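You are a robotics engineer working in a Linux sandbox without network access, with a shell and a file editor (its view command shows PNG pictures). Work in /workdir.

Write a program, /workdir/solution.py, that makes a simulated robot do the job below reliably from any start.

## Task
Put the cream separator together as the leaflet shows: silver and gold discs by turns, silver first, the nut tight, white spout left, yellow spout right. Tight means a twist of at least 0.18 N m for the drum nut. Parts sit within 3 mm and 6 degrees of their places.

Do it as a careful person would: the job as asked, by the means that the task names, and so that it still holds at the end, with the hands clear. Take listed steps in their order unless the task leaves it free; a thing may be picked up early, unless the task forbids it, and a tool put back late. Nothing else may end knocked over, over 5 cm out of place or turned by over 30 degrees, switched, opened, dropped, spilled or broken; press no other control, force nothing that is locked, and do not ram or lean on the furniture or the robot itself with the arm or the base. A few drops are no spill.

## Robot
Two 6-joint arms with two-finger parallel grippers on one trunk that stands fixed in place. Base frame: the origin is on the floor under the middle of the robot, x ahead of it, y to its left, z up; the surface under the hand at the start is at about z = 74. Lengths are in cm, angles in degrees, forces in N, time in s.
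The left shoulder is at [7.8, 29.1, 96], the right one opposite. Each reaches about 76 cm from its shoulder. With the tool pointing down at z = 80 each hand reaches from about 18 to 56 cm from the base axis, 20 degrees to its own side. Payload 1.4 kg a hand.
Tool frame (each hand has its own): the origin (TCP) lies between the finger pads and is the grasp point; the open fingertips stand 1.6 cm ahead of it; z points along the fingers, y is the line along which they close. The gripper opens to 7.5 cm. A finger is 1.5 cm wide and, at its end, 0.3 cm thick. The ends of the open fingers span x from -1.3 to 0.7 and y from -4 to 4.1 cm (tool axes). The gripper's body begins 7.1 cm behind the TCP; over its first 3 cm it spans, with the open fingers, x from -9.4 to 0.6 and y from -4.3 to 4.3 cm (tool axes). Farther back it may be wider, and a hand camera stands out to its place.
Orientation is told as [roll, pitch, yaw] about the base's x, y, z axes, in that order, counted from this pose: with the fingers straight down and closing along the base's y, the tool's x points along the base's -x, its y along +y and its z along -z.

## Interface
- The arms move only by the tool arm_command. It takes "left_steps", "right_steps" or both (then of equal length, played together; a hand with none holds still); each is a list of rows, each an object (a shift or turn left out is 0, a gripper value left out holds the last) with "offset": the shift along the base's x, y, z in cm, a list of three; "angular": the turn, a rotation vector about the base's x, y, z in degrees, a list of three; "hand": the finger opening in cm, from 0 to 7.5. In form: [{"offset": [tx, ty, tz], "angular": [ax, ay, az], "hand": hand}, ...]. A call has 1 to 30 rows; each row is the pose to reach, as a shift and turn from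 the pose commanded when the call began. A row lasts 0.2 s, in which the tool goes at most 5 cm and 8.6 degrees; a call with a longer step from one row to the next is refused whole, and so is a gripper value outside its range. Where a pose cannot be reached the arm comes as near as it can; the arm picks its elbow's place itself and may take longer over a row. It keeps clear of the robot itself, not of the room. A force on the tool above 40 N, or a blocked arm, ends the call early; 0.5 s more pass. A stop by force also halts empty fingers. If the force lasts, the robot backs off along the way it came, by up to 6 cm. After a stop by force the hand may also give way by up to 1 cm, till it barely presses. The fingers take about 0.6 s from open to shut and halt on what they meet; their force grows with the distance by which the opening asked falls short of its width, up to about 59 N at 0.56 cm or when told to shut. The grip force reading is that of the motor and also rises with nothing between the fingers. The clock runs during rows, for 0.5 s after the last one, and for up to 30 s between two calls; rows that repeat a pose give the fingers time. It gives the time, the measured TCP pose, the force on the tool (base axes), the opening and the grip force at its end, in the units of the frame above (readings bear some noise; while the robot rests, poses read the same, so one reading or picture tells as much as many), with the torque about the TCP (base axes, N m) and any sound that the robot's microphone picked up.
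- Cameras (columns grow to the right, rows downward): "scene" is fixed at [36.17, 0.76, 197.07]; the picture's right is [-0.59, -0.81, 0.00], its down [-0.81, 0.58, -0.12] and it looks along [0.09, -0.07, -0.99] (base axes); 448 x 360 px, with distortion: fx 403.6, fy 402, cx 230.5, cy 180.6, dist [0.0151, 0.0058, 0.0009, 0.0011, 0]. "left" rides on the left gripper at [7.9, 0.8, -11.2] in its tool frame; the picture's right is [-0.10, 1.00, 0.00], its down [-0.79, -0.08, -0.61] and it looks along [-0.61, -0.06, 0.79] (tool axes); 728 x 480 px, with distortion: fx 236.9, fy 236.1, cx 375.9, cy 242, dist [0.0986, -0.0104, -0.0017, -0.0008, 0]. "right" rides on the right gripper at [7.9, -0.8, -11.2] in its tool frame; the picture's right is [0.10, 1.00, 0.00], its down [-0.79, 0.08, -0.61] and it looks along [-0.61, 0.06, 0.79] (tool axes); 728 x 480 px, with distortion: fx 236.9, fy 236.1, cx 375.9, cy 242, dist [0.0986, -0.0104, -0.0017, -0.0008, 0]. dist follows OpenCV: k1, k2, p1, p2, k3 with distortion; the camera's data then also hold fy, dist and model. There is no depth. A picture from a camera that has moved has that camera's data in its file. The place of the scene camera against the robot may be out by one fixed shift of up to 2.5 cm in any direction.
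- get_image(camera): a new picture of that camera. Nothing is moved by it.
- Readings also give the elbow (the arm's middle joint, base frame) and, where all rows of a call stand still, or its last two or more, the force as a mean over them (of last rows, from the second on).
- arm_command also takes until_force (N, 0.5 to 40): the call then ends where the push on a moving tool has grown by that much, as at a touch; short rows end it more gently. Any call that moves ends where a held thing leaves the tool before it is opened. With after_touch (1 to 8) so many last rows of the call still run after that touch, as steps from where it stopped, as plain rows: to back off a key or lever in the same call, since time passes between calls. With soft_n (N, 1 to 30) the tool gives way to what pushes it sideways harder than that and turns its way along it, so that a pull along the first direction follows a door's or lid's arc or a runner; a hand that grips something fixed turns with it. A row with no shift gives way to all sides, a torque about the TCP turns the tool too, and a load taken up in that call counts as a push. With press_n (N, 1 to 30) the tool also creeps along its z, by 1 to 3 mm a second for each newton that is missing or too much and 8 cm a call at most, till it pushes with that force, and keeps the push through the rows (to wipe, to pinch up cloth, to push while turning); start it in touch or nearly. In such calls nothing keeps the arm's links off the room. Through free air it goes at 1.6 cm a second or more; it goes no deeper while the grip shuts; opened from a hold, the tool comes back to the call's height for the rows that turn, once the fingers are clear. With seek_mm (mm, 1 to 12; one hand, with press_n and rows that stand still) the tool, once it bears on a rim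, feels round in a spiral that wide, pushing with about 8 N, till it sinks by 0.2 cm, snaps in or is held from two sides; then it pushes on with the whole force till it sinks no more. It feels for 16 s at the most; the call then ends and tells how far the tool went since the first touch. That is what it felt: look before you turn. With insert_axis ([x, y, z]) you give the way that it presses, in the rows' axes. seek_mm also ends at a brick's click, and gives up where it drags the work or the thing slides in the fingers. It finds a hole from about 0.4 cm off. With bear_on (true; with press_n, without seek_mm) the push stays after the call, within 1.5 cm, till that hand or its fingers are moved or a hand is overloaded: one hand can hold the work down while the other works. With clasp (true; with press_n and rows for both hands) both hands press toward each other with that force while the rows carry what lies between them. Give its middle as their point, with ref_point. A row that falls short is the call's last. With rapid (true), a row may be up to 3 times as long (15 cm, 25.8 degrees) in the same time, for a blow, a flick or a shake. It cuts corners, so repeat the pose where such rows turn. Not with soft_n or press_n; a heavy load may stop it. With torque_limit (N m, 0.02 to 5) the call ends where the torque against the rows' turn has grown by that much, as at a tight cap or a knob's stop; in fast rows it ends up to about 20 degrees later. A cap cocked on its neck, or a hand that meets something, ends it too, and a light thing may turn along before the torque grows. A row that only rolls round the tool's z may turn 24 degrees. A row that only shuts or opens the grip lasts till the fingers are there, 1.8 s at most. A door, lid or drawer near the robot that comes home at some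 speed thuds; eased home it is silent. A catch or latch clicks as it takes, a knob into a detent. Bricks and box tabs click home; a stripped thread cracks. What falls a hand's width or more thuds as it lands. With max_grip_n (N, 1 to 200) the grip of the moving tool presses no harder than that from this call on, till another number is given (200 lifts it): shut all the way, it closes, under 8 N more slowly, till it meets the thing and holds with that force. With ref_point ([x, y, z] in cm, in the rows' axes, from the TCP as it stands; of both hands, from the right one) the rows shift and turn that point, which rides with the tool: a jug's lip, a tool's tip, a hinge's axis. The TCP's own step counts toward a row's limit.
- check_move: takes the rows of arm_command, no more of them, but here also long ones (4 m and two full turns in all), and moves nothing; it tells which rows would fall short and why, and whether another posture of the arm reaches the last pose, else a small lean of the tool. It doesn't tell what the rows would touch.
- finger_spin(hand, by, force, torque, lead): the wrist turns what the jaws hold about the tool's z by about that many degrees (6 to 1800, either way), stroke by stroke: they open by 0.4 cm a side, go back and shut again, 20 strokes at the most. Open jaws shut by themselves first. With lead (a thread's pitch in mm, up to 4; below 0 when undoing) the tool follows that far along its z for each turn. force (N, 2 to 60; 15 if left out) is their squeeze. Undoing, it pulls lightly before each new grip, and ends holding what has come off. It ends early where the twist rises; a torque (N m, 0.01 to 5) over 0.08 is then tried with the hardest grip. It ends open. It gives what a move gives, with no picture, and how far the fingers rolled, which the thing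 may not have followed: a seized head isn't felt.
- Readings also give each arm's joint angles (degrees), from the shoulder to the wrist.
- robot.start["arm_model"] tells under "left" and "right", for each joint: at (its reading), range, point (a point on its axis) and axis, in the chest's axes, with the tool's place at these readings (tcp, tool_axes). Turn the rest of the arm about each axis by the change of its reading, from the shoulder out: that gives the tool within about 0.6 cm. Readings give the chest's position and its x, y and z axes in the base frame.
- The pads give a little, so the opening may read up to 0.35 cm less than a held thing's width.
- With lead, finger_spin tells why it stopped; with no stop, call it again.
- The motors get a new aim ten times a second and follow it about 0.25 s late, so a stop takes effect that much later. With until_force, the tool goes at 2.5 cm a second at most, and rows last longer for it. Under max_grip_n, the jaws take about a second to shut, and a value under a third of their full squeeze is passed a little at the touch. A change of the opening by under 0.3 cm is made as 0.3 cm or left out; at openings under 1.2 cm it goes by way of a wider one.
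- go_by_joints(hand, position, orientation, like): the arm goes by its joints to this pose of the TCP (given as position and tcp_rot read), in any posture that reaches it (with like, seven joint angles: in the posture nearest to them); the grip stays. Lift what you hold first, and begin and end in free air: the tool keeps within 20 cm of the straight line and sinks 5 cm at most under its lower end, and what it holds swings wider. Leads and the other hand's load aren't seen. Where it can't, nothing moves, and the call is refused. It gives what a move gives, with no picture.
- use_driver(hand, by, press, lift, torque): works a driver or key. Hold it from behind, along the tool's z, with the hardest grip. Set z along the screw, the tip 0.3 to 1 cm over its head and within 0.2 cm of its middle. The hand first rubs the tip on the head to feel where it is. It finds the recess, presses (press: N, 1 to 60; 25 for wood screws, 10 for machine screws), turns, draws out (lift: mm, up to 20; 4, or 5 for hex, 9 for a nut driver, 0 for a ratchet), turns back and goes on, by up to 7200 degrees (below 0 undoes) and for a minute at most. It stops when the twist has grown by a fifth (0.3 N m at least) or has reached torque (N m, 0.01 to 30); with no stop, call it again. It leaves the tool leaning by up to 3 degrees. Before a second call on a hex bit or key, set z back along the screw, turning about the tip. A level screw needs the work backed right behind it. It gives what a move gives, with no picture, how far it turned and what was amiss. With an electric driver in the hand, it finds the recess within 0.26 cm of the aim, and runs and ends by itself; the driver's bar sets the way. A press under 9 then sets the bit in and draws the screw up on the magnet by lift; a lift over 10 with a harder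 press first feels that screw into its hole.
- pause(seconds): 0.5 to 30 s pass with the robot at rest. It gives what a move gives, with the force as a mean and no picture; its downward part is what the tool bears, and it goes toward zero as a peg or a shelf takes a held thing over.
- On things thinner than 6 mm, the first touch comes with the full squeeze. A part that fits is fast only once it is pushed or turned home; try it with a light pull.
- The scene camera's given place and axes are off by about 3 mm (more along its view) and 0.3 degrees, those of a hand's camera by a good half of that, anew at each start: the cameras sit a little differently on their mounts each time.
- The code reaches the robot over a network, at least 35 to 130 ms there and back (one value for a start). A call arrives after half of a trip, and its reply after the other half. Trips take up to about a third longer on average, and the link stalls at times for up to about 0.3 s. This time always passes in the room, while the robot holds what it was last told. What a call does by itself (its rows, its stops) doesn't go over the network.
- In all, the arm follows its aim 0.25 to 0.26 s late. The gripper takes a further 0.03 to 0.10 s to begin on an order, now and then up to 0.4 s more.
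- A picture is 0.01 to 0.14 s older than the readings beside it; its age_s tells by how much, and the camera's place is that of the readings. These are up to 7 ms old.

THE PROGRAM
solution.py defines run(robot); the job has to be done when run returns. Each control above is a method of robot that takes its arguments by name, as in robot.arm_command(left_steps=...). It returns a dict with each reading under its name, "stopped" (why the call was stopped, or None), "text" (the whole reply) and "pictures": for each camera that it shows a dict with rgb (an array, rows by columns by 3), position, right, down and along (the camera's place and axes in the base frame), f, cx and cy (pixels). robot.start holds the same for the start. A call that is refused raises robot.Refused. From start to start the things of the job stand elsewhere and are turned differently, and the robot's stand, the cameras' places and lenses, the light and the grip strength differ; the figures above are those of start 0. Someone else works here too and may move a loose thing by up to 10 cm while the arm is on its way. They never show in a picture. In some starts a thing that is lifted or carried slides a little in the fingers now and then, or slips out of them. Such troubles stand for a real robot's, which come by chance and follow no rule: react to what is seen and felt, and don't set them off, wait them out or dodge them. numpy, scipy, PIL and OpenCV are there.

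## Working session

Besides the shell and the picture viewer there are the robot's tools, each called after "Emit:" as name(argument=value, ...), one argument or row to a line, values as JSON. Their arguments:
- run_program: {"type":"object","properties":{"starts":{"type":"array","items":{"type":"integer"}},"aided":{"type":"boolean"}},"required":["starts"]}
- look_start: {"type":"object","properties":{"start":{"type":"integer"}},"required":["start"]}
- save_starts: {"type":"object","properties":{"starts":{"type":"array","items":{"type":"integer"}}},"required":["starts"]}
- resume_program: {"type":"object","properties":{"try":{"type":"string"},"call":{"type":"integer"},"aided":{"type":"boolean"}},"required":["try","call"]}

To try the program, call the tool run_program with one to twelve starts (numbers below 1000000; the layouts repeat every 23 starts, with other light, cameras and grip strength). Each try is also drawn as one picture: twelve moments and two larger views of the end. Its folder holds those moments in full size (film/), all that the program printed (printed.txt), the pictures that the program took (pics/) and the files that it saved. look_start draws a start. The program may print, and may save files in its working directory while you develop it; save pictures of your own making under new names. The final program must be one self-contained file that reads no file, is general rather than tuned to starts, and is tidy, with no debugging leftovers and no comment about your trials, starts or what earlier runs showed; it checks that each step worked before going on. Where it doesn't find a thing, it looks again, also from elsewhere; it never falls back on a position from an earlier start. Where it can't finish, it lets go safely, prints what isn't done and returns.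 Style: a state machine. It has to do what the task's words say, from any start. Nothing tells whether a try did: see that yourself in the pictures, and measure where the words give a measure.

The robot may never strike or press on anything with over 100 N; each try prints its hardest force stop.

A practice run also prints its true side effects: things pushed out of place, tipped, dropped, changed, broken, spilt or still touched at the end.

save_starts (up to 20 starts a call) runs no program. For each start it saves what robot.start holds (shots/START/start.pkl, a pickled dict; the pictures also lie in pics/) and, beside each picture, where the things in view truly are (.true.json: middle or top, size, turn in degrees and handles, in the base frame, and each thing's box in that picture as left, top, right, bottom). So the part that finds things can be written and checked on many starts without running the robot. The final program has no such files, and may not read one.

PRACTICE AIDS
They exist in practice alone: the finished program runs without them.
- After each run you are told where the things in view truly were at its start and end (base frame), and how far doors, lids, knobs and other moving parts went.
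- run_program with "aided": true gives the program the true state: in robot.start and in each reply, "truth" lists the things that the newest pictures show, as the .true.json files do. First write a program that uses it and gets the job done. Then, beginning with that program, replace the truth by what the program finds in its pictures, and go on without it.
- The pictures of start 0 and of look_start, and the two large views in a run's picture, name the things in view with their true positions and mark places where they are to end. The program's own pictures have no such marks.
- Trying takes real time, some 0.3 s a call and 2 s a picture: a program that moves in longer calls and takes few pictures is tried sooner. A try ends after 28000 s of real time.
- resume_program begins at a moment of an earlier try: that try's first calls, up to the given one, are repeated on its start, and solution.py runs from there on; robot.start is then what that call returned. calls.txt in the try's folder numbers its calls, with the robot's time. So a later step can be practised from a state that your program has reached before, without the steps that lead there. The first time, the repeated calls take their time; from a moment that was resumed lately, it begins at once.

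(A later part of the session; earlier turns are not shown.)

```bash
cd /workdir; sed -n 1,370p src/60_job.py
```

```text
# ---------------------------------------------------------------- the job

# Where each hand first looks from: the TCP, and the tool's lean, its swing from straight outward and its roll.
SURVEY = {
    "left": [((32, -6, 93), 5, 0, 60), ((42, -1, 93), 10, 30, 60), ((45, 11, 93), 5, -10, 90), ((50, 30, 93), 0, 20, 70),
             ((45, 29, 93), 0, 0, 50), ((32, 18, 93), 5, 10, 20), ((34, 29, 93), 0, 30, -20), ((42, 30, 93), -5, 30, -50),
             ((52, -5, 94), 25, 10, -120), ((51, 11, 93), 5, 0, -110), ((52, 42, 93), 10, 20, -120), ((47, 37, 93), -5, -40, -70)],
    "right": [((34, -50, 94), 0, 10, 20), ((35, -43, 95), 5, 30, -10), ((52, -50, 94), 20, -30, -40), ((57, -28, 94), 15, 0, -100),
              ((55, -39, 94), 10, -40, -70), ((55, -31, 94), 5, 0, -110), ((51, -21, 93), 0, -30, -80), ((55, -49, 95), 35, -20, 100),
              ((57, -58, 96), 30, 0, 110), ((50, -60, 94), 15, 20, 90), ((54, -39, 93), 5, 20, 90), ((49, -15, 93), 10, 10, 40)],
}
PATIENCE = 8        # how many troubles one step may bring before the job is given up


def aside(kind):
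    """The step of setting a part down on a free place. A disc is let go before the fingertips under it touch."""
    return Step(kind, 0, LIFT, drop=0.9 * (PINCHES[kind].tip < 0))


def proud(shape, pose, seat):
    """How far the highest side of a part's base stands over its seat."""
    return pose.p[2] - seat + min(shape.radius, 5.5) * np.hypot(*pose.axis[:2])


class Job:
    """The state machine. Each state is a method that returns the next one."""

    def __init__(self, robot):
        self.robot = robot
        self.arms = self.left, self.right = Arm(robot, "left"), Arm(robot, "right")
        self.arm = None             # the arm that is out; the other one is parked
        self.loose = []             # the parts on the table
        self.stack = []             # the stand and the parts on it
        self.holders = []           # the pegs that the parts came on
        self.spots = []             # flat places where parts have stood
        self.lost = []              # parts that are no longer where they were
        self.floor = None           # where the stand can be
        self.strokes = 0            # how often the stand was pulled
        self.plan = None            # the arm, the part and the grip of the next pick
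        self.step = None            # where the part is to go, over ...
        self.axis = None            # ... this pose of the stand or of a spot,
        self.turn = 0               # ... turned by so much
        self.misses = 0             # how often the part in the hand has missed its seat
        self.trim = np.zeros(3)     # how far beside the axis the hand aims
        self.twists = []            # the wrist's torque after each stroke in which the nut turned freely
        self.tight = False
        self.troubles = Counter()   # by the height of the stack
        self.state = self.survey

    def run(self):
        while self.state:
            try:
                self.state = self.state()
            except (Trouble, self.robot.Refused) as trouble:
                print(f"{self.state.__name__}: {trouble}")
                self.troubles[len(self.stack)] += 1
                self.state = self.recover if self.troubles[len(self.stack)] < PATIENCE + 6 else self.report

    # ---- getting about

    @property
    def stand(self):
        return self.stack[0]

    def things(self, *without):
        return [t for t in self.loose + self.stack if t not in without]

    def bodies(self, *without):
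        return [t.body for t in self.things(*without)] + self.holders

    def travel(self, arm, goal, hold=2):
        """Takes an arm to some readings; the other one makes room first."""
        if goal is None:
            raise NoWay(f"the {arm.hand} arm can't reach its goal")
        if self.arm not in (arm, None):
            self.park(self.arm)
        self.arm = arm
        if arm.adrift:
            arm.take_up()
        height = TALLEST + 3 if self.lost or not self.stack else 0
        stopped = arm.follow(plan_way(arm, goal, self.bodies(), height), 2.2 if arm.load else 3.0, hold=hold)
        if stopped:
            raise Trouble(f"the {arm.hand} arm was stopped on its way: {stopped}")

    def park(self, arm):
        self.arm = arm
        self.travel(arm, arm.joints(Pose((28, 44 * arm.side, 103), tool_axes(32 * arm.side, 10))), 0)
        self.arm = None

    def withdraw(self, arm):
        """Draws the open fingers back from what they held, the clearest way that the arm can go."""
        tool, bodies, options = arm.pose, self.bodies(), []
        inward = -level(arm.outward(tool.p))
        for way in (-tool.axis, UP, unit(UP + inward), unit(UP + 2 * inward)):
            goals = [arm.solve(tool.shifted(far * way), 2.5) for far in (1.5, 3, 5)]
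            if all(q is not None for q in goals):
                options.append((min(0.2, *(gap(arm.balls(q), bodies) for q in goals)) - 0.01 * len(options), way))
        if options:
            arm.move(tool.shifted(5 * max(options, key=lambda option: option[0])[1]), 1.2, hold=2)

    # ---- looking

    def view_of(self, arm, thing, **how):
        """A picture of a thing from a good place."""
        points = thing.pose(thing.shape.landmarks)
        self.travel(arm, plan_vantage(arm, points, self.bodies(), 13 + 1.3 * thing.shape.extent, **how), 3)
        return arm.look()

    def overview(self, arm):
        """Pictures of an arm's side of the table, from other places after each trouble."""
        count = sum(self.troubles.values())
        for place, tilt, swing, roll in SURVEY[arm.hand]:
            place = place + min(count, 1) * (3 * level(140 * count) + UP)
            goal = arm.solve(Pose(place, tool_axes(arm.outward(place) + swing, tilt + 5 * (count % 3), roll)))
            if goal is not None and gap(arm.balls(goal), self.bodies()) > 3:
                with suppress(NoWay):
                    self.travel(arm, goal, 3)
                    yield arm.look()

    def nearest_arm(self, thing):
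        return min(self.arms, key=lambda arm: np.linalg.norm(thing.pose.p - arm.points[0]))

    def relocate(self, thing, pose):
        """Notes a thing's new pose; the stand takes along what is on it."""
        change = pose * thing.pose.inverse()
        for part in self.stack if thing is self.stand else [thing]:
            part.pose = change * part.pose

    def measure(self, arm, thing, doubt, reach):
        """Measures a thing's place and turn anew from two sides. Returns whether it showed."""
        fits = []
        for swing in (-35, 35):
            with suppress(NoWay):
                fit = refit(self.view_of(arm, thing, swing=swing, rise=35), thing, self.things(), doubt, reach)
                fits += [fit] if fit else []
        if fits:
            seen = Thing(thing.kind, fuse(fits))
            if thing.shape.lines:
                find_turn([(fit.view, Pose(fit.pose.p, seen.pose.R)) for fit in fits], seen, self.things(thing))
                seen.pose = fuse([Fit(fit.view, [(thing.shape, Pose())], Pose(fit.pose.p, seen.pose.R), spread(0.3, 0.2, 0.3, 3),
                                      fit.hiders, True) for fit in fits])
            self.relocate(thing, seen.pose)
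        return bool(fits)

    def lose(self, thing, why):
        """Notes that a thing has to be looked for."""
        self.loose = [t for t in self.loose if t is not thing]
        self.stack = [t for t in self.stack if t is not thing or t.kind == "stand"]
        self.lost += [thing] * (thing not in self.lost)
        return Trouble(f"the {thing.kind} {why}")

    def sight_load(self, view):
        """Measures how the part sits in the hand."""
        arm, thing = view.arm, view.arm.load
        thing.pose = arm.pose * arm.hold
        pose = arm.holds() and held_pose(view, thing, self.stack)
        if not pose:
            raise Trouble(f"the {thing.kind} doesn't show in the hand")
        note('  in hand', (arm.pose.inverse() * pose).p - arm.hold.p, np.degrees(turn_vector((arm.pose.inverse() * pose).R @ arm.hold.R.T)), 'o %.2f' % arm.opening, level=1)
        thing.pose, arm.hold = pose, arm.pose.inverse() * pose

    def sight_stack(self, view, kinds, hiders=(), reach=0.0):
        """Where the stand is by the look of some parts of the stack, or None. The stack's parts are shifted there."""
        back = self.stand.pose.inverse()
        seen = [t for t in self.stack if t.kind in kinds]
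        hiders = [t.body for t in self.stack if t not in seen] + list(hiders)
        guesses = [self.stand.pose]
        for thing in seen if reach else ():
            others = hiders + [t.body for t in seen if t is not thing]
            guesses.append(self.stand.pose.shifted(align(view, *thing.body, reach, 0.5, others)[0].p - thing.pose.p))
        fit = max((Fit(view, [(t.shape, back * t.pose) for t in seen], guess, spread(0.5, 0.2, 0.3), hiders) for guess in guesses),
                  key=lambda f: f.match)
        note('  stack', fit.pose.p - self.stand.pose.p, 'lean %.1f m %.2f w %.0f' % (angle_between(UP, fit.pose.axis), fit.match, fit.weight), np.sqrt(np.diag(fit.doubt))[:3], level=1)
        if fit.match < 0.4:
            return None
        middle = seen[-1].pose(seen[-1].shape.middle)
        for thing in self.stack:
            thing.pose = thing.pose.shifted(((fit.pose * back)(middle) - middle) * [1, 1, 0])
        return fit.pose

    def sight_top(self, view, step):
        """The fit of the stack's newest part in a picture, and its pose from the stand."""
        thing = self.stack[-1]
        axis = self.sight_stack(view, step.bases) or self.stand.pose
        guess, hiders = axis * self.stand.pose.inverse() * thing.pose, [t.body for t in self.stack[:-1]]
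        fit = best_fit(view, thing.shape, turned_about(thing.shape, guess), spread(0.1, 0.4, 2, 4), hiders)
        if fit.match < 0.6:
            askew = best_fit(view, thing.shape, [guess], spread(0.5, 0.8, 8, 4), hiders, WIDE_BLURS)
            fit = askew if askew.match > fit.match + 0.08 else fit
        return fit, axis.inverse() * fit.pose

    # ---- states: finding the parts

    def survey(self):
        """Looks over the table, finds the parts and calibrates the arms on them."""
        views = []
        self.park(self.right)
        for arm in self.arms:
            if arm.opening < 7.3:
                arm.grip(7.5)
            views += self.overview(arm)
            arm.find_fingers([view for view in views if view.arm is arm])
        things = work_out(self.arms, views)
        self.stack = [t for t in things if t.kind == "stand"]
        self.loose = [t for t in things if t.kind != "stand"]
        if not self.stack:
            self.loose = []
            raise Trouble("the stand wasn't found")
        self.holders = [(HOLDERS[t.kind], Pose([*t.pose.p[:2], REST[t.kind]])) for t in self.loose if t.kind in HOLDERS]
        self.spots = [t.home for t in things if t.home and t.shape.radius > 2.8]
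        self.floor = Floor(views, self.stand)
        note('found', len(things), [(t.kind, t.pose.p.round(1).tolist(), round(angle_between(UP, t.pose.axis))) for t in things], level=1)
        return self.choose

    def search(self):
        """Looks for a part that is missing: round where it last was, then all over the table."""
        thing, views = self.lost[0], []
        known = self.loose if thing is self.stand else self.things()
        nearby = [(middle - 16, middle + 16) for middle in thing.pose.p[:2]]
        for pictures, area in ((self.views_round(thing), nearby), (itertools.chain(*map(self.overview, self.arms)), WORK_AREA)):
            views += pictures
            for found in find(views, thing.kind, known, resting_poses(thing.kind), area):
                note('refound', found.kind, found.pose.p, found.pose.axis, 'from', thing.pose.p)
                self.lost.remove(thing)
                if thing is not self.stand:
                    self.loose.append(thing)
                self.relocate(thing, Pose(found.pose.p, turn_onto(thing.pose.axis, found.pose.axis) @ thing.pose.R))
                if not self.measure(self.nearest_arm(thing), thing, spread(0.5, 0.5, 2), 0.8):
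                    raise self.lose(thing, "doesn't show from nearby")
                return self.choose
        self.lost.append(self.lost.pop(0))
        raise Trouble(f"the {thing.kind} wasn't found")

    def views_round(self, thing):
        """Pictures of the table round the place where a thing last was."""
        if thing.pose.p.any():
            arm = self.nearest_arm(thing)
            for way in range(0, 360, 90):
                middle = thing.pose.p + 6 * level(way + 30 * sum(self.troubles.values()))
                points = np.array([(*(middle + 8 * level(a))[:2], TRAY) for a in range(0, 360, 30)])
                with suppress(NoWay):
                    self.travel(arm, plan_vantage(arm, points, self.bodies(), 25, (-40, 40)[way // 180], 60, TALLEST), 3)
                    yield arm.look()

    def choose(self):
        """Decides what comes next, and how the part is to be gripped."""
        if self.troubles[len(self.stack)] >= PATIENCE or len(self.stack) > len(STEPS):
            return self.finish
        if self.lost:
            return self.search
        if not self.stack:
            return self.survey
        if self.floor:
            return self.move_stand
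        if self.stack[-1].kind == "nut" and not self.tight:
            return self.reach_nut
        step = STEPS[len(self.stack) - 1]
        parts = [t for t in self.loose if t.kind == step.kind]
        if not parts:
            self.lost.append(Thing(step.kind, Pose()))
            return self.search
        if any(self.plan_shift(*shut_in) for shut_in in self.shut_in_by(step)):
            return self.pick
        self.step, self.axis = step, self.stand.pose
        self.plan = self.plan_pick(parts, step, self.axis, self.bodies)
        if self.plan or any(self.plan_shift(thing, step, []) for thing in parts):
            return self.pick
        raise self.lose(parts[0], "can't be gripped where it was seen")

    def plan_pick(self, parts, step, axis, bodies_without):
        """The arm, the part and the grip with which to do a step, or None."""
        for arm, thing in sorted(itertools.product(self.arms, parts), key=lambda p: np.linalg.norm(p[1].pose.p - p[0].points[0])):
            grip = plan_grip(arm, thing, step, axis, bodies_without(thing))
            if grip:
                return arm, thing, grip
        return None

    def shut_in_by(self, step):
        """The parts near the stand that no hand could take after a step, each with its step and the bodies to come."""
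        for later in STEPS[len(self.stack):] if SHAPES[step.kind].radius > 5 else ():
            coming = [(SHAPES[s.kind], self.stand.pose * Pose(UP * s.seat, spin(s.turn or 0)))
                      for s in STEPS[len(self.stack) - 1:STEPS.index(later)] if s.kind != "float"]
            for thing in [t for t in self.loose if t.kind == later.kind and np.linalg.norm(t.pose.p - self.stand.pose.p) < 30]:
                gone = [t for t in self.loose if t.kind in [s.kind for s in STEPS[:STEPS.index(later)]]]
                if not self.plan_pick([thing], later, self.stand.pose, lambda t: self.bodies(t, *gone) + coming):
                    yield thing, later, coming

    def free_spots(self, thing):
        """The flat places where a part could stand well clear of the others; first those that are near and in easy reach."""
        spots = [spot for spot in self.spots if gap(placed(thing.shape.balls, spot.shifted(UP)), self.bodies(thing), 0) > 1.0]
        shoulder = self.nearest_arm(thing).points[0]
        return sorted(spots, key=lambda spot: np.linalg.norm(spot.p - thing.pose.p) + 2 * max(np.linalg.norm(spot.p - shoulder), 50))

    def plan_shift(self, thing, step, coming):
        """Plans to move a part to a spot from which it can be taken for its step. Returns whether there is one."""
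        for spot in self.free_spots(thing) if thing.kind not in HOLDERS else ():
            if self.plan_pick([Thing(thing.kind, spot)], step, self.stand.pose, lambda _: self.bodies(thing) + coming):
                self.step, self.axis = aside(thing.kind), spot
                self.plan = self.plan_pick([thing], self.step, spot, self.bodies)
                if self.plan:
                    return True
        return False

    # ---- states: bringing the stand within reach

    def move_stand(self):
        """Pulls the stand by its rim toward the place that both hands reach, with the crank at the back."""
        stand, pinch, stroke = self.stand, PINCHES["stand"], None
        stand.pose = Pose(stand.pose.p, spin(stand.pose.yaw))
        self.strokes += 1
        there = np.linalg.norm(stand.pose.p[:2] - self.floor.goal) < 1.2 + 0.2 * self.strokes
        if not (there and abs(stand.pose.yaw) < 2 + 0.1 * self.strokes) and self.strokes < 16:
            self.floor.chart(self.bodies(stand))
            stroke = plan_stroke(self.arms, self.floor, stand, self.bodies(stand))
        if not stroke:
            note('stand at', stand.pose.p, stand.pose.yaw, 'goal', self.floor.goal, 'strokes', self.strokes - 1)
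            self.floor = None
            return self.choose
        arm, grip, poses = stroke
        note('stroke', arm.hand, stand.pose.p, stand.pose.yaw, '->', poses[-1].p, poses[-1].yaw, 'tilt', angle_between(-UP, grip.axis), level=1)
        self.reach_for(arm, stand, grip)
        arm.grip(0, pinch.force)
        self.drag(arm, poses)
        arm.grip(pinch.opening)
        self.withdraw(arm)
        if not self.measure(arm, stand, spread(1.5, 0.2, 0.5), 3.0):
            raise self.lose(stand, "isn't where it was pulled to")
        note('stand', stand.pose.p, stand.pose.yaw, level=1)
        return self.move_stand

    def drag(self, arm, poses):
        """Draws the pinched stand through some poses. The pull grows with the lag; it lifts a little and holds the stand upright."""
        hold, pull, lift = poses[0].inverse() * arm.pose, np.zeros(3), 6.0
        swing = wrap(poses[-1].yaw - poses[0].yaw)
        stride = int(np.clip(1.2 / np.linalg.norm((poses[1] * hold).p - (poses[0] * hold).p), 1, 4))
        tools = [pose * hold for pose in poses[::stride]]
        tools[-1] = poses[-1] * Pose(R=spin(np.sign(swing) * max(3.5 - abs(swing) / 12, 0))) * hold
        for i in range(1, len(tools) + 3):
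            last = min(i, len(tools) - 1)
            force = pull + 8 * unit(tools[last].p - tools[last - 1].p)
            if arm.follow(arm.line(tools[last])[-1:], 1.0, np.r_[force + lift * UP, cross(-3 * UP, force)]):
                break
            miss = (tools[last].p - arm.pose.p) * [1, 1, 0]
            note('  miss', tools[last].p - arm.pose.p, np.degrees(turn_vector(tools[last].R @ arm.pose.R.T)), 'F', arm.force, force, lift, arm.opening, level=1)
            moved = arm.pose * hold.inverse()
            upright = Pose(poses[0].p, spin(moved.yaw))
            self.stand.pose = upright.shifted((arm.pose.p - (upright * hold).p + 6 * (UP - moved.axis)) * [1, 1, 0])
            if i >= len(tools) - 1 and np.linalg.norm(miss) < 0.5:
                break
            pull += 3 * miss
            pull *= min(1, 13 / (np.linalg.norm(pull) + 1e-6))
            lift = np.clip(lift + 0.5 * (arm.force[2] + 5), 0, 20)
        arm.glide(self.stand.pose * hold, 0.6)
        note('by hand', self.stand.pose.p, self.stand.pose.yaw, level=1)

    # ---- states: moving a part

    def reach_for(self, arm, thing, grip):
        """Brings the open fingers round a thing, looking at it on the way."""
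        self.travel(arm, arm.solve(backed(thing.pose * grip, BACK_OFF), 2.5))
        arm.take_up()
        arm.grip(thing.pinch.opening)
        for back, reach in ((2.8, 1.2), (0, 0)):
            fit = refit(arm.look(), thing, self.things(), spread(0.6, 0.15, 1.5, 2), reach, True)
            if not fit:
                raise self.lose(thing, "isn't where it was")
            note('  seen', thing.kind, fit.pose.p - thing.pose.p, 'm %.2f' % fit.match, 'lean %.1f' % angle_between(fit.pose.axis, UP), level=1)
            thing.pose = fit.pose
```

```bash
cd /workdir; sed -n 370,730p src/60_job.py
```

```text
            thing.pose = fit.pose
            if back:
                arm.settle(backed(thing.pose * grip, back), 0.15)
        for _ in range(2):
            stopped = arm.glide(thing.pose * grip, 0.3, until_force=12)
            miss = arm.pose.p - (thing.pose * grip).p
            note('  at grip', miss, stopped, level=1)
            if stopped or abs(miss @ arm.pose.R[:, 1]) < 0.15 and np.linalg.norm(miss) < 0.3:
                break
        if stopped or np.linalg.norm(miss) > 0.5:
            raise Trouble(f"the fingers didn't get round the {thing.kind}")
        if thing.lies_flat:
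            arm.glide(arm.pose.shifted(-1.2 * UP), 0.2, until_force=5)

    def pick(self):
        """Takes the part and lifts it."""
        arm, thing, grip = self.plan
        note('pick', thing.kind, arm.hand, thing.pose.p, 'tilt', angle_between(-UP, grip.axis), '' if self.step.bases else 'ASIDE', level=1)
        pinch = thing.pinch
        thing.failures.append((thing.pose * grip).R)
        self.reach_for(arm, thing, grip)
        hold = arm.pose.inverse() * thing.pose
        arm.grip(0, pinch.force)
        note('  width', arm.opening, level=1)
        if arm.squeeze < 4 or not max(pinch.width - 0.45, 0.1) < arm.opening < pinch.width + (0.9 if pinch.offset else 0.25):
            raise Trouble(f"the fingers shut to {arm.opening:.1f} cm on the {thing.kind}")
        self.loose.remove(thing)
        arm.load, arm.hold, self.misses = thing, hold.shifted([0, grip.inverse().p[1] - hold.p[1], 0]), 0
        self.lift(arm)
        self.sight_load(arm.look())
        return self.carry

    def lift(self, arm):
        """Raises the part straight up, clear of the pegs or of the stack."""
        place = self.stand.pose.inverse()((arm.pose * arm.hold).p)
        clear = STEPS[len(self.stack) - 1].entry + HOVER if np.hypot(*place[:2]) < 4 else LIFT + max(REST[arm.load.kind], TRAY) - TABLE
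        if place[2] < clear:
            arm.move(arm.pose.shifted((clear - place[2]) * UP), 0.7)
            arm.move(arm.pose.shifted(0.3 * UP), hold=2)

    def tool_for(self, height):
        """The tool's pose that holds the part on the axis at some height."""
        return self.axis * Pose(self.trim + UP * height, spin(self.turn)) * self.arm.hold.inverse()

    def carry(self):
        """Brings the part over its place."""
        arm, step = self.arm, self.step
        if step.bases:
            self.axis = self.stand.pose
        setting = plan_setting(arm, step, arm.hold, self.axis, self.bodies())
        if not setting:
            raise Trouble(f"the {step.kind} can't be set down as it is held")
        self.turn, self.trim = setting[1], np.zeros(3)
        self.travel(arm, arm.solve(self.tool_for(step.entry + HOVER), 2.5))
        arm.take_up()
        return self.line_up

    def sight(self, reach=0.0):
        """The pose of the part in the hand from the stack's axis, by one picture."""
        view = self.arm.look()
        self.sight_load(view)
        hiders = [self.arm.load.body]
        axis = self.sight_stack(view, self.step.bases, hiders, reach) or self.sight_stack(view, self.step.bases, hiders, 3.0)
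        if not axis:
            raise self.lose(self.stand, "isn't where it was")
        self.axis = axis
        return axis.inverse() * self.arm.load.pose

    def aim(self, height, reach=0.0):
        """Corrects the hand until the part is seen on the stack's axis."""
        for attempt in range(4):
            seen = self.sight(0.0 if attempt else reach)
            note('  lined', seen.p - UP * height, 'lean', angle_between(UP, seen.axis), level=1)
            self.arm.settle(self.tool_for(height), point=self.arm.hold.p)
            if np.hypot(*seen.p[:2]) < 0.3 and angle_between(UP, seen.axis) < 2.5:
                return

    def line_up(self):
        """Lines the part up over the stack; after misses, a little to one side."""
        if self.misses > 4:
            raise Trouble(f"the {self.step.kind} doesn't go onto its seat")
        self.trim = 0.08 * max(self.misses, 2) * (self.misses > (0 if self.step.twist else 1)) * level(140 * self.misses)
        if self.step.bases:
            self.aim(self.step.entry + HOVER, 0.7)
        else:
            self.arm.settle(self.tool_for(self.step.entry + HOVER), point=self.arm.hold.p)
        return self.start_thread if self.step.twist else self.lower

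    def descend(self, height, end, stride):
        """Lowers the part between two heights till it bears on something. Returns the height that it got to."""
        arm, reached = self.arm, height
        for height in np.linspace(height, end, int(np.ceil((height - end) / stride)) + 1)[1:]:
            arm.move(self.tool_for(height), 0.5)
            reached = (self.axis.inverse() * arm.pose)(arm.hold.p)[2]
            note('  low %.2f' % height, (self.axis.inverse() * arm.pose)(arm.hold.p), arm.force, level=1)
            if arm.force[2] > 6 - WEIGHTS.get(self.step.kind, 0) / 2 or reached - height > 0.8:
                break
        return reached

    def lower(self):
        """Lowers the part onto its seat, and makes sure that it hasn't caught on the way."""
        step = self.step
        height, near = step.entry + HOVER, step.seat + (step.drop or 1.5)
        if step.drop or step.bases and height > near + 2:
            height = self.descend(height, near, 1.2)
            if height > near + 0.6:
                return self.missed
            if step.drop:
                return self.let_go
            self.aim(near)
        reached = self.descend(height, step.seat + (SLACK if step.play else -0.7), 0.45)
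        note('  felt %.2f' % (reached - step.seat), level=1)
        return self.centre if step.bases else self.let_go if reached < 0.9 else self.missed

    def centre(self):
        """Looks whether the part is down; one with play is first brought to the middle of its seat."""
        arm, step = self.arm, self.step
        for tries_left in reversed(range(4 if step.play else 1)):
            seen = self.sight()
            high, lean = proud(arm.load.shape, seen, step.seat), angle_between(UP, seen.axis)
            note('lowered', step.kind, seen.p - UP * step.seat, 'proud %.2f lean %.1f' % (high, lean), arm.force, level=1)
            if not tries_left or high > 1 or high < 0.35 and np.hypot(*seen.p[:2]) < 0.12 and lean < 1.5:
                break
            if tries_left < 3:
                self.trim -= 0.7 * seen.p * [1, 1, 0]
            arm.move(self.tool_for(step.seat + SLACK), 0.5, hold=1)
        return self.let_go if high < 0.45 and lean < 3 + 3 * (not step.play) else self.missed

    def missed(self):
        """Raises a part that has caught on a rim, to try again."""
        note('MISSED', self.step.kind, self.misses)
        self.misses += 1
        self.lift(self.arm)
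        return self.line_up

    def start_thread(self):
        """Feels the nut onto the spindle and gives it its first twist."""
        arm, step = self.arm, self.step
        arm.move(self.tool_for(step.entry + 0.2), 0.5)
        sunk = arm.seek()
        felt = (self.axis.inverse() * arm.pose)(arm.hold.p)
        note('  seek', sunk, felt, level=1)
        if not (0.3 < sunk < 0.9 and felt[2] < step.seat + 0.35 or felt[2] < step.seat + 0.05):
            return self.missed
        self.turn -= step.twist
        self.trim = felt * [1, 1, 0]
        arm.move(self.tool_for(felt[2] - 0.1), 1.0)
        return self.let_go

    def let_go(self):
        """Opens the fingers and draws the hand back."""
        arm, thing, step = self.arm, self.arm.load, self.step
        arm.follow([arm.q])
        thing.pose = (self.stand.pose if step.bases else self.axis) * Pose(UP * step.seat, spin(self.turn))
        arm.load = None
        (self.stack if step.bases else self.loose).append(thing)
        arm.grip(min(PINCHES[thing.kind].width + 1.2, 7.5))
        self.withdraw(arm)
        return self.check if step.bases else self.choose

    def check(self):
        """Looks whether the part sits where it belongs, from up to three places; if it doesn't, it is taken again."""
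        arm, thing, step = self.arm, self.stack[-1], self.step
        good, bad = [], []
        for swing in (None, -30, 30):
            with suppress(NoWay):
                fit, seen = self.sight_top(arm.look() if swing is None else self.view_of(arm, thing, swing=swing), step)
                off = 0 if step.turn is None else wrap(seen.yaw - step.turn, thing.shape.period)
                note('placed', thing.kind, seen.p - UP * step.seat, 'lean %.1f off %.1f m %.2f w %.0f' % (angle_between(UP, seen.axis), off, fit.match, fit.weight), level=1)
                sits = proud(thing.shape, seen, step.seat) < 0.4 and np.hypot(*seen.p[:2]) < 0.45 and angle_between(UP, seen.axis) < 5
                if fit.match > 0.45:
                    (good if sits and abs(off) < (3.5 if step.turn else 12) else bad).append(seen)
            if len(good) >= step.looks:
                break
        if len(good) >= step.looks or good and not bad:
            shift = np.mean([seen.p for seen in good], 0) * [0.8, 0.8, 0] * step.play
            thing.pose = self.stand.pose * Pose(shift + UP * step.seat, spin(good[-1].yaw))
            return self.choose
        if not bad:
            raise self.lose(thing, "doesn't show on the stack")
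        thing.pose = self.stand.pose * bad[-1]
        self.loose.append(self.stack.pop())
        raise Trouble(f"the {thing.kind} doesn't sit right")

    # ---- states: screwing the nut down

    def nut_tool(self, azimuth, over=0.0):
        """The tool's pose for a grip on the nut."""
        arm, tilt, _ = self.plan
        return self.axis * Pose(UP * (self.nut_height + over)) * grip_pose(PINCHES["nut"], azimuth, tilt, 1)

    @property
    def nut_height(self):
        return self.stack[-1].pose.p[2] - self.stand.pose.p[2]

    def sight_nut(self, reach=0.0):
        """Measures where the spindle is, and how far down the nut is on it."""
        view, nut = self.arm.look(), self.stack[-1]
        self.axis = self.sight_stack(view, ("hood",), reach=reach)
        if not self.axis:
            raise self.lose(self.stand, "isn't where it was")
        guess = self.axis * self.stand.pose.inverse() * nut.pose
        fit = Fit(view, [(nut.shape, Pose())], guess, spread(0.04, 0.3, 0.5), [t.body for t in self.stack[:-1]])
        if fit.match > 0.45:
            nut.pose = self.stand.pose * Pose(UP * max(self.axis.inverse()(fit.pose.p)[2], NUT_SEAT))
        note('  nut', self.axis.inverse()(fit.pose.p), fit.match, level=1)

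    def reach_nut(self):
        """Brings the open fingers of the hand that can turn it best round the nut."""
        self.axis = self.stand.pose
        self.plan = plan_turning(self.arms, self.axis, self.bodies(self.stack[-1]))
        if not self.plan:
            raise Trouble("no hand can turn the nut")
        arm, tilt, azimuths = self.plan
        note('turning', arm.hand, tilt, azimuths[0], azimuths[-1], level=1)
        self.travel(arm, arm.solve(self.nut_tool(azimuths[0], 2.5), 2.5))
        arm.take_up()
        arm.grip(PINCHES["nut"].opening)
        self.sight_nut(0.8)
        arm.settle(self.nut_tool(azimuths[0], 1.6))
        return self.run_down

    def sweep(self, azimuths):
        """Turns the hand about the spindle."""
        tools = [self.nut_tool(azimuth) for azimuth in azimuths]
        stopped = self.arm.follow([q for a, b in zip([self.arm.pose] + tools, tools) for q in self.arm.line(b, a)[-1:]], 4.0, hold=1)
        if stopped:
            raise Trouble(f"the hand was stopped at the nut: {stopped}")

    def grip_nut(self, force):
        arm, _, azimuths = self.plan
        self.sight_nut()
        arm.settle(self.nut_tool(azimuths[0]))
        arm.grip(0, force)
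        if abs(arm.opening - PINCHES["nut"].width + 0.05) > 0.3:
            raise Trouble(f"the fingers shut to {arm.opening:.1f} cm on the nut")

    def loose_nut(self):
        """Lets the nut go, and takes the hand back for the next stroke."""
        arm, _, azimuths = self.plan
        arm.follow([arm.q])
        arm.grip(PINCHES["nut"].opening)
        self.sweep([a for a in azimuths[::-1] if wrap(a - (self.axis.inverse() * arm.pose).yaw + 180) > 0] or azimuths[:1])

    def run_down(self):
        """One stroke with a light grip, which slides on the nut once it bears on the hood."""
        arm, _, azimuths = self.plan
        if len(self.twists) * (azimuths[0] - azimuths[-1]) > 12 * 360:
            raise self.lose(self.stack[-1], "doesn't run down its thread")
        self.grip_nut(22)
        self.sweep(azimuths[1:])
        twist = arm.torque[2]
        note('  stroke', len(self.twists), 'T %.2f h %.2f' % (twist, self.nut_height), arm.force, arm.opening, level=1)
        bears = len(self.twists) > 1 and twist > np.median(self.twists) + 0.12
        self.twists.append(twist)
        self.loose_nut()
        return self.tighten if bears or self.nut_height < NUT_SEAT + 0.03 else self.run_down

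    def tighten(self):
        """One stroke in small steps with the hardest grip, till the twist is well over what is asked."""
        arm, _, azimuths = self.plan
        self.grip_nut(200)
        azimuth, twist = azimuths[0], 0.0
        while azimuth > azimuths[-1] and twist < NUT_TORQUE:
            azimuth -= 2 if twist > 0.1 else 5
            self.sweep([azimuth])
            twist = arm.torque[2] - np.median(self.twists)
            note('  tighten', azimuth, twist, arm.force, arm.opening, level=1)
        self.loose_nut()
        if twist < NUT_TORQUE:
            return self.run_down
        self.sight_nut()
        if self.nut_height > NUT_SEAT + 0.3:
            raise Trouble("the nut is stiff before it is down")
        note('tight', len(self.twists), 'strokes, free %.2f, twist %.2f, h %.2f' % (np.median(self.twists), twist, self.nut_height))
        self.tight = True
        self.withdraw(arm)
        return self.choose

    # ---- states: troubles and the end

    def recover(self):
        """After a trouble: sees to what the hand still holds, or else opens it and gets it clear."""
        arm, count = self.arm, self.troubles[len(self.stack)]
        if arm and arm.holds():
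            if count < 3 and self.step.bases and self.misses < 5 and not self.lost:
                return self.try_again
            return self.put_aside if count < PATIENCE + 2 else self.set_down
        if arm and arm.load:
            arm.load.pose = arm.pose * arm.hold
            self.lost.append(arm.load)
            arm.load = None
        if arm:
            arm.follow([arm.q])
            arm.grip(min(arm.opening + 1.5, 7.5))
            if gap(arm.balls(arm.q), self.bodies()) < 2.5:
                self.withdraw(arm)
        return self.choose

    def try_again(self):
        """Raises the part in the hand well clear, and looks how it is held before it is brought anew."""
        arm = self.arm
        self.lift(arm)
        with suppress(NoWay):
            arm.move(arm.pose.shifted(3 * UP), hold=2)
        self.sight_load(arm.look())
        return self.carry

    def put_aside(self):
        """Takes the part in the hand back to where it was found, or to a free place, to be gripped anew."""
        arm, thing = self.arm, self.arm.load
        self.lift(arm)
        self.step = aside(thing.kind)
        for self.axis in self.places_for(thing):
            if plan_setting(arm, self.step, arm.hold, self.axis, self.bodies()):
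                self.misses = 0
                return self.carry
        return self.set_down

    def places_for(self, thing):
        """Where the part in the hand may be put down, the best first."""
        free = thing.home and not any(t.overlaps(thing.shape, thing.home) for t in self.things())
        return [thing.home] * bool(free) + self.free_spots(thing)

    def set_down(self):
        """Takes the part over a free place at the lean at which it is held, lowers it till it touches, and lets it go."""
        arm, thing = self.arm, self.arm.load
        for spot, swing in itertools.product(self.places_for(thing), (0, -30, 30, -60, 60)):
            tool = arm.pose.turned(spin(arm.outward(spot.p) - arm.outward(arm.pose.p) + swing), arm.pose.p)
            skin = placed(thing.shape.balls, tool * arm.hold)
            tool = tool.shifted(spot.p - [*skin[:, :2].mean(0), skin[:, 2].min()])
            if ease(arm, [tool, tool.shifted((LIFT + 1) * UP)], arm.opening, []):
                with suppress(NoWay):
                    self.travel(arm, arm.solve(tool.shifted((LIFT + 1) * UP)))
                    break
        height = placed(thing.shape.balls, arm.pose * arm.hold)[:, 2].min() - TABLE
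        arm.glide(arm.pose.shifted(-(height + 0.5) * UP), 0.5, until_force=7)
        thing.pose, arm.load = arm.pose * arm.hold, None
        self.lost.append(thing)
        return self.recover

    def finish(self):
        """Takes the hands clear."""
        if self.arm:
            self.park(self.arm)
        return self.report

    def report(self):
        """Says what isn't done."""
        left = [step.kind for step in STEPS[max(len(self.stack) - 1, 0):]] + ["tightening the nut"] * (not self.tight)
        print("Not done: " + ", ".join(left) if left else "The cream separator is put together.")
        return None


def run(robot):
    Job(robot).run()
```

```bash
cd /workdir; cat src/40_survey.py; cat dev/rec.py dev/ed.py
```

```text
# ---------------------------------------------------------------- finding the parts, and calibrating the arms on them

SHOWN = 0.44    # the share of a part's outline that the pictures have to show


class Thing:
    """A part and where it is believed to be."""

    def __init__(self, kind, pose):
        self.kind, self.shape, self.pose = kind, SHAPES[kind], pose
        self.home = Pose(pose.p) if pose.p.any() and pose.axis[2] > 0.998 else None     # where it stood upright at first
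        self.sightings = []
        self.failures = []          # the tool's axes in the grips that came to nothing

    @property
    def body(self):
        return self.shape, self.pose

    @property
    def lies_flat(self):
        """Whether it is a disc that is off its peg, so that the fingertips can't get under its rim."""
        return PINCHES[self.kind].tip < 0 and self.pose.p[2] < TRAY + 0.6

    @property
    def pinch(self):
        return PINCHES[self.kind]._replace(tip=0.25, level=0.35) if self.lies_flat else PINCHES[self.kind]

    def overlaps(self, shape, pose):
        """Whether another body would stand in the same place."""
        return np.linalg.norm((pose(shape.middle) - self.pose(self.shape.middle))[:2]) < 0.8 * (shape.radius + self.shape.radius)


class Sighting:
    """A part's pose as one picture shows it, kept in the camera's frame."""

    def __init__(self, kind, fit):
        self.kind, self.view = kind, fit.view
        self.local = fit.view.pose.inverse() * fit.pose
        axes = np.kron(np.eye(2), fit.view.pose.R)
        self.information = axes.T @ fit.information @ axes
        self.worth = (fit.match - 0.35) * np.sqrt(fit.weight)

    @property
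    def pose(self):
        return self.view.pose * self.local


def hiders_of(view, pose, things):
    """The bodies that may stand between the camera and a place."""
    sight = pose.p - view.pose.p
    near = []
    for thing in things:
        to = thing.pose(thing.shape.middle) - view.pose.p
        nearest = to - sight * np.clip(to @ sight / (sight @ sight), 0, 1)
        if np.linalg.norm(nearest) < thing.shape.radius + thing.shape.height / 2 + 5:
            near.append(thing.body)
    return near


def convincing(fit, shape, least=0.45, beyond_doubt=1.0):
    colour = fit.view.share(shape.colour, fit.pose(shape.skin(60)))[0]
    return fit.match > least and fit.weight > 12 and fit.shown > 0.4 and (colour > 0.3 or fit.match > beyond_doubt)


def in_sight(view, shape, pose):
    near = np.linalg.norm(pose(shape.middle) - view.pose.p) < 32 + 4 * shape.radius
    return near and view.sees(view.project(pose(shape.landmarks))).mean() > 0.4


def detect(view, kind):
    """Sightings of one kind of part by its colour, in a picture whose place is only roughly known."""
    shape, found = SHAPES[kind], []
    for guess in colour_peaks(view, shape, Pose(UP * REST[kind]), WORK_AREA, COUNTS[kind] + 2):
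        guess, score = align(view, shape, guess, 0.7 + 0.15 * shape.radius, 2.5)
        if score > 0.1:
            fit = max((Fit(view, [(shape, Pose())], guess, spread(1.5, 1.5, 6), blurs=blurs) for blurs in (BLURS, WIDE_BLURS[1:])),
                      key=lambda f: f.match)
            if convincing(fit, shape) and abs(fit.pose.p[2] - REST[kind]) < 3.5:
                found.append(Sighting(kind, fit))
    return found


def gather(sightings, reach):
    """Groups sightings into things; of those that claim one place or exceed their number, the best seen stay."""
    groups, things = [], []
    for s in sorted(sightings, key=lambda s: -s.worth):
        near = [t for t in groups if t.kind == s.kind and np.linalg.norm(t.pose.p - s.pose.p) < reach]
        if not near:
            near = [Thing(s.kind, s.pose)]
            groups += near
        if all(other.view is not s.view for other in near[0].sightings):
            near[0].sightings.append(s)
    for t in sorted(groups, key=lambda t: -sum(s.worth for s in t.sightings)):
        if sum(o.kind == t.kind for o in things) < COUNTS[t.kind] and not any(o.overlaps(*t.body) for o in things):
            things.append(t)
    return things


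def confirm(views, thing, others):
    """Fits a thing in each picture that ought to show it, and keeps the sightings. Returns how well they do, from 0 to 1."""
    others = [t for t in others if t is not thing]
    fits = [Fit(view, [(thing.shape, Pose())], thing.pose, spread(0.5, 0.5, 2), hiders_of(view, thing.pose, others))
            for view in views if in_sight(view, *thing.body)]
    thing.sightings = [Sighting(thing.kind, fit) for fit in fits if convincing(fit, thing.shape, 0.4)]
    return np.mean([fit.match for fit in fits if fit.shown > 0.4]) if len(thing.sightings) > 1 else 0.0


def outline_peaks(views, shape, rest, known, area, step=0.3, tile=20):
    """The free places in an area where the outline of a body resting as given shows best in all pictures, best first."""
    xs, ys = (np.arange(low + step * tile / 2, high + step * tile / 2, step * tile) for low, high in area)
    shifts = np.c_[(np.indices((tile, tile)).reshape(2, -1).T - (tile - 1) / 2) * step, np.zeros(tile * tile)]
    score = np.zeros((len(xs), tile, len(ys), tile), np.float32)
    for (i, x), (j, y) in itertools.product(enumerate(xs), enumerate(ys)):
        pose = rest.shifted((x, y, 0))
        scores = [shift_scores(view, shape, pose, shifts, hiders_of(view, pose, known)) for view in views if in_sight(view, shape, pose)]
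        if len(scores) > 1:
            score[i, :, j] = np.divide(*sum(scores)).reshape(tile, tile) * len(scores) / (len(scores) + 1)
    score = score.reshape(len(xs) * tile, -1)
    peaks = np.argwhere((score == cv2.dilate(score, np.ones((11, 11), np.uint8))) & (score > 0.07))
    for i, j in sorted(peaks, key=lambda peak: -score[tuple(peak)]):
        pose = rest.shifted(shifts[0] + (xs[0] + step * i, ys[0] + step * j, 0))
        shares = [view.share(shape.colour, pose(shape.skin(60)))[0] for view in views if in_sight(view, shape, pose)]
        if len(shares) > 1 and np.mean(shares) > 0.25 and not any(t.overlaps(shape, pose) for t in known):
            yield pose


def fit_all(views, kind, guess, others):
    """A thing near a guess as all pictures show it; it may lean, as on the edge of a board."""
    shape = SHAPES[kind]
    first, *more = [view for view in views if in_sight(view, shape, guess)]
    hiders = [t.body for t in others if np.linalg.norm(t.pose.p - guess.p) < 12 + t.shape.extent]
    leans = [guess.turned(turn(0.2 * level(a)), guess(shape.middle / 3)) for a in range(0, 360, 60)]
    fits = [Fit(first, [(shape, Pose())], guess, spread(1, 0.7, 12), hiders, blurs=WIDE_BLURS[1:], more=more)]
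    if fits[0].match < 0.55:
        fits += [Fit(first, [(shape, Pose())], lean, spread(1, 0.7, 12), hiders, blurs=WIDE_BLURS[3:], more=more) for lean in leans]
    return Thing(kind, max(fits, key=lambda fit: fit.match).pose)


def find(views, kind, known, rests, area=WORK_AREA):
    """The parts of one kind that are missing among known things, as far as some well placed pictures show them."""
    wanted, found = COUNTS[kind] - sum(t.kind == kind for t in known), []
    for rest in rests:
        if len(found) < wanted:
            guesses = itertools.islice(outline_peaks(views, SHAPES[kind], rest, known + found, area), wanted + 1)
            things = [fit_all(views, kind, guess, known) for guess in guesses]
            for score, thing in sorted(((confirm(views, t, known), t) for t in things), key=lambda pair: -pair[0]):
                if score > SHOWN and len(found) < wanted and not any(t.overlaps(*thing.body) for t in known + found):
                    found.append(thing)
    return found


# How far each may be off: the joints' zeros, their flex, the arm's base, and the camera's place and turn on the hand.
ARM_DOUBT = np.r_[np.radians([0.4, 0.7, 0.9, 3, 1.5, 2]), np.radians([1e-3, 0.1, 0.15, 0.4, 1e-3, 1e-3]), [1.5] * 3,
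                  [0.03] * 3, np.radians([0.2] * 3)]
TIP_DOUBT = 0.5
VIEW_DOUBT = np.r_[[0.06] * 3, np.radians([0.12] * 3)]


def error_slopes(arm, q, of_camera):
    """The true pose of the camera or of the tool, and its shift and turn per error of the arm."""
    tool, points, axes = arm.true_chain(q)
    pose = tool * arm.mount if of_camera else tool
    by_joint = jacobian(pose, points, axes)
    return pose, np.hstack([by_joint, by_joint * arm.weight_torques(*arm.chain(q)), np.eye(6)[:, :3], of_camera * np.kron(np.eye(2), tool.R)])


def calibrate(arms, views, things, rounds=6):
    """Finds the arms' errors and the things' poses with which all sightings agree."""
    n = len(ARM_DOUBT)
    first_view, first_thing = n * len(arms), n * len(arms) + 6 * len(views)
    columns_of = {arm: n * i + np.arange(n) for i, arm in enumerate(arms)}
    columns_of |= {item: first_view + 6 * i + np.arange(6) for i, item in enumerate(views + things)}
    prior = np.r_[np.tile(ARM_DOUBT, len(arms)), np.tile(VIEW_DOUBT, len(views)), np.full(6 * len(things), 10)] ** -2.0
    x, mounts = np.zeros(len(prior)), {arm: arm.mount for arm in arms}
    for arm in arms:
        x[columns_of[arm][:15]] = np.r_[arm.offsets, arm.flex, arm.shift]

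    def add(columns, slope, weight, miss):
        H[np.ix_(columns, columns)] += slope.T @ weight @ slope
        pull[columns] -= slope.T @ weight @ miss

    for step in range(rounds + 1):
        H, pull, slopes = np.diag(prior), -prior * x, {}
        for arm in arms:
            arm.offsets, arm.flex, arm.shift, shift, twist = np.split(x[columns_of[arm]], [6, 12, 15, 18])
            arm.mount = Pose(mounts[arm].p + shift, turn(twist) @ mounts[arm].R)
            usual = np.mean([view.q for view in views if view.arm is arm], 0)
            tool, slope = error_slopes(arm, usual, False)
            add(columns_of[arm], slope[:3], np.eye(3) / TIP_DOUBT ** 2, tool.p - arm.chain(usual)[0].p)
        for view in views:
            camera, slope = error_slopes(view.arm, view.q, True)
            own = x[columns_of[view]]
            view.pose, slopes[view] = Pose(camera.p + own[:3], turn(own[3:]) @ camera.R), np.hstack([slope, np.eye(6)])
        if step == rounds:
            return
        for thing in things:
            off = np.r_[0, 0, thing.pose.p[2] - REST[thing.kind], cross(UP, thing.pose.axis)]
            strange = (off[2] / 0.15) ** 2 + (off[3:] @ off[3:]) / np.radians(1.5) ** 2
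            firm = np.r_[0, 0, 0.06 ** -2, [np.radians(0.5) ** -2] * 3] / (1 + strange * step / 3) ** 2
            add(columns_of[thing], np.eye(6), np.diag(firm), off)
            for s in thing.sightings:
                seen, axes = s.pose, np.kron(np.eye(2), s.view.pose.R)
                weight = axes @ s.information @ axes.T
                miss = np.r_[thing.pose.p - seen.p, cross(seen.axis, thing.pose.axis)]
                lever = np.block([[np.eye(3), np.cross(seen.p - s.view.pose.p, np.eye(3))], [np.zeros((3, 3)), np.eye(3)]])
                add(np.r_[columns_of[s.view.arm], columns_of[s.view], columns_of[thing]], np.hstack([-lever @ slopes[s.view], np.eye(6)]),
                    weight / (1 + miss @ weight @ miss / (12 if step else 3000)), miss)
        change = np.linalg.solve(H, pull)
        x[:first_thing] += change[:first_thing]
        for thing in things:
            d = change[columns_of[thing]]
            thing.pose = Pose(thing.pose.p + d[:3], turn(d[3:]) @ thing.pose.R)


def refit(view, thing, others, doubt, reach=0.0, turned=False):
    """A known thing fitted anew in a picture, or None where the picture doesn't show it."""
    if not in_sight(view, *thing.body):
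        return None
    hiders = hiders_of(view, thing.pose, [t for t in others if t is not thing])
    guess = align(view, thing.shape, thing.pose, reach, reach, hiders)[0] if reach else thing.pose
    if turned:
        fit = best_fit(view, thing.shape, turned_about(thing.shape, guess), doubt, hiders)
    else:
        fit = Fit(view, [(thing.shape, Pose())], guess, doubt, hiders)
    return fit if convincing(fit, thing.shape, 0.4, 0.6) else None


def held_pose(view, thing, others):
    """The pose of the part in the hand, or None. It may have swung about the pinch or slid in it; if it is hidden, it stays."""
    shape, tool, hiders = thing.shape, view.arm.pose, hiders_of(view, thing.pose, others)
    pinch = tool(0.7 * UP)

    def swung(angle, axis=tool.R[:, 1]):
        return thing.pose.turned(turn(axis * np.radians(angle)), pinch)

    guesses = turned_about(shape, thing.pose) + [swung(angle) for angle in (-8, -4, 4, 8) if shape.extent > 4]
    guesses += [swung(angle, thing.pose.axis) for angle in (-6, -3, 3, 6) if PINCHES[thing.kind].offset and not shape.lines]
    fit = best_fit(view, shape, guesses, levered(spread(0.12, 0.3, 4, 4), thing.pose.p - pinch), hiders, WIDE_BLURS[3:], thing.pose)
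    if fit.shown < 0.4:
        return thing.pose
    if fit.match < 0.6:
        guesses = [align(view, shape, swung(angle), 1.5, 0.5, hiders)[0] for angle in (0, -15, 15, -30, 30, -45, 45)]
        slid = best_fit(view, shape, guesses, spread(0.4, 0.4, 10, 10), hiders, WIDE_BLURS[1:])
        fit = slid if slid.match > max(fit.match + 0.08, 0.42) else fit
    note('  held m %.2f w %.0f shown %.2f' % (fit.match, fit.weight, fit.shown), level=1)
    return fit.pose if convincing(fit, shape, 0.33, 0.6) else None


def resting_poses(kind):
    """The ways in which a part that was moved may rest."""
    return [Pose(UP * height) for height in sorted({REST[kind], TRAY, TABLE}, reverse=kind != "stand")]


def fuse(fits):
    """The pose on which the fits in several pictures agree."""
    first = fits[0].pose
    weights = [np.linalg.inv(fit.doubt + spread(0.1, 0.1, 0.2, 0.2)) for fit in fits]
    offs = [np.r_[fit.pose.p - first.p, turn_vector(fit.pose.R @ first.R.T)] for fit in fits]
    step = np.linalg.solve(sum(weights), sum(w @ off for w, off in zip(weights, offs)))
    return Pose(first.p + step[:3], turn(step[3:]) @ first.R)


def find_turn(views, thing, others):
    """Turns a thing about its axis to where its spout, crank or marks show. Returns how clear that is."""
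    turns = np.arange(0, thing.shape.period, 3.0)
    scores = sum(turn_scores(view, thing.shape, pose, turns, hiders_of(view, pose, [t for t in others if t is not thing]))
                 for view, pose in views)
    best = turns[scores.argmax()]
    thing.pose = thing.pose * Pose(R=spin(best))
    return scores.max() - scores[abs(wrap(turns - best, thing.shape.period)) > 15].max()


def work_out(arms, views):
    """All parts that some pictures show; the arms are calibrated on the way, first on the parts of a plain colour."""
    sightings = [s for view in views for kind in ("gold", "silver", "neck", "yellow", "chamber", "float", "stand") for s in detect(view, kind)]
    for reach in (4.0, 2.0):
        things = gather(sightings, reach)
        calibrate(arms, views, things)
    for last in (False, True):
        things = [t for t in things if confirm(views, t, things) > SHOWN]
        calibrate(arms, views, things, 4)
        for kind in sorted(SHAPES, key=lambda kind: -SHAPES[kind].radius):
            things += find(views, kind, things, resting_poses(kind)[:3 if last else 1])
        calibrate(arms, views, things, 4)
    for thing in things:
        if thing.shape.lines:
            find_turn([(s.view, Pose(s.pose.p, thing.pose.R)) for s in thing.sightings], thing, things)
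    return [Thing(thing.kind, thing.pose) for thing in things]


import pickle, time, os, sys, glob, traceback, types
np.set_printoptions(suppress=True, linewidth=200, precision=2)
LOG=open('log.txt','w')
def note(*a,level=0):
    s=' '.join('%.2f'%x if isinstance(x,float) else str(x) for x in a)
    LOG.write('%d %s\n'%(len(REC.log)+REC.base,s));LOG.flush()
    if level==0: print(s)
class Rec:
    """dev only: records calls and pictures"""
    def __init__(s, robot):
        s.r=robot; s.start=robot.start; s.Refused=robot.Refused; s.log=[]; s.pics=[]; s.last=robot.start; s.base=0
    def __getattr__(s, name):
        def f(**k):
            r=getattr(s.r,name)(**k)
            if 'left_position' in r: s.last=r
            s.log.append((name,k,{a:b for a,b in r.items() if a!='pictures'}))
            if name=='get_image': s.pics.append(dict(cam=k['camera'],pic=r['pictures'][k['camera']],truth=r.get('truth'),call=len(s.log)+s.base,read={a:b for a,b in s.last.items() if a not in('pictures','truth')}))
            return r
        return f
    def save(s, **more):
        pickle.dump(dict(log=s.log,pics=s.pics,start=s.start,**more),open('data.pkl','wb'))
class Pk(pickle.Pickler):
    def persistent_id(s,o):
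        if o is REC: return 'robot'
        if isinstance(o,type) and o.__name__ in CLASSES: return 'c:'+o.__name__
        if isinstance(o,Shape):
            for k,v in SHAPES.items():
                if v is o: return 's:'+k
            for k,v in HOLDERS.items():
                if v is o: return 'h:'+k
class Upk(pickle.Unpickler):
    def persistent_load(s,i):
        return REC if i=='robot' else globals()[i[2:]] if i[0]=='c' else (SHAPES if i[0]=='s' else HOLDERS)[i[2:]]
CLASSES=('Job','Arm','Thing','Pose','View','Floor','Fit','Trace','Sighting','Step','Pinch')
_look=Arm.look
def look(self):
    v=_look(self);p=REC.pics[-1];p.update(pose=(v.pose.p,v.pose.R),tool=(self.pose.p,self.pose.R),opening=self.opening,state=JOB.state.__name__,n=len(JOB.stack),
        things=[(t.kind,t.pose.p,t.pose.R) for t in JOB.things()],held=self.load and (self.load.kind,self.hold.p,self.hold.R));v.index=len(REC.pics)-1
    return v
Arm.look=look
_fit=Fit.__init__
def fitinit(self,view,group,*a,**k):
    _fit(self,view,group,*a,**k)
    if hasattr(view,'index') and JOB.state.__name__!='survey': REC.pics[view.index].setdefault('fits',[]).append((round(self.match,2),np.vstack([t.pixels for t in self.traces]).astype(np.float32)))
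Fit.__init__=fitinit
_send=Arm.send
LAG=[]
def send(self,path,*a,**k):
    r=_send(self,path,*a,**k)
    if self.load and not r and JOB.state.__name__ in('carry','line_up'):
        tool,pts,ax=self.chain(self.q);LAG.append((self.load.kind,np.cross(ax,(tool*self.hold)(self.load.shape.middle)-pts)[:,2]/100/STIFFNESS,self.sent-self.q))
    return r
Arm.send=send
RESUME=None;STOP=None;HOOK=None
def run(robot):
    global REC,JOB
    REC=Rec(robot)
    if RESUME:
        f=glob.glob('/workdir/runs/%s*/ck_%d.pkl'%RESUME)[0];JOB=Upk(open(f,'rb')).load();REC.base=RESUME[1]
    else: JOB=Job(REC)
    job=JOB
    if HOOK: HOOK(job)
    _set=Job.__setattr__
    def setter(self,k,v):
        _set(self,k,v)
        if k=='state' and v:
            n=len(REC.log)+REC.base;Pk(open('ck_%d.pkl'%n,'wb')).dump(self);note('STATE',v.__name__,len(self.stack),'pic',len(REC.pics),level=1)
            if STOP and STOP(self): _set(self,k,None)
    Job.__setattr__=setter
    try: job.run()
    except Exception: print(traceback.format_exc()[-900:])
    REC.save(lag=LAG);print('calls',len(REC.log),'pics',len(REC.pics),'cpu %.0f'%time.process_time())
def sub(path,*pairs):
    path='/workdir/src/'+path;s=open(path).read()
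    for a,b in zip(pairs[::2],pairs[1::2]):
        assert s.count(a)==1,(s.count(a),a)
        s=s.replace(a,b)
    open(path,'w').write(s)
def between(path,a,b,new):
    path='/workdir/src/'+path;s=open(path).read();i=s.index(a);j=s.index(b,i+1) if b else len(s)
    open(path,'w').write(s[:i]+new+s[j:])
```

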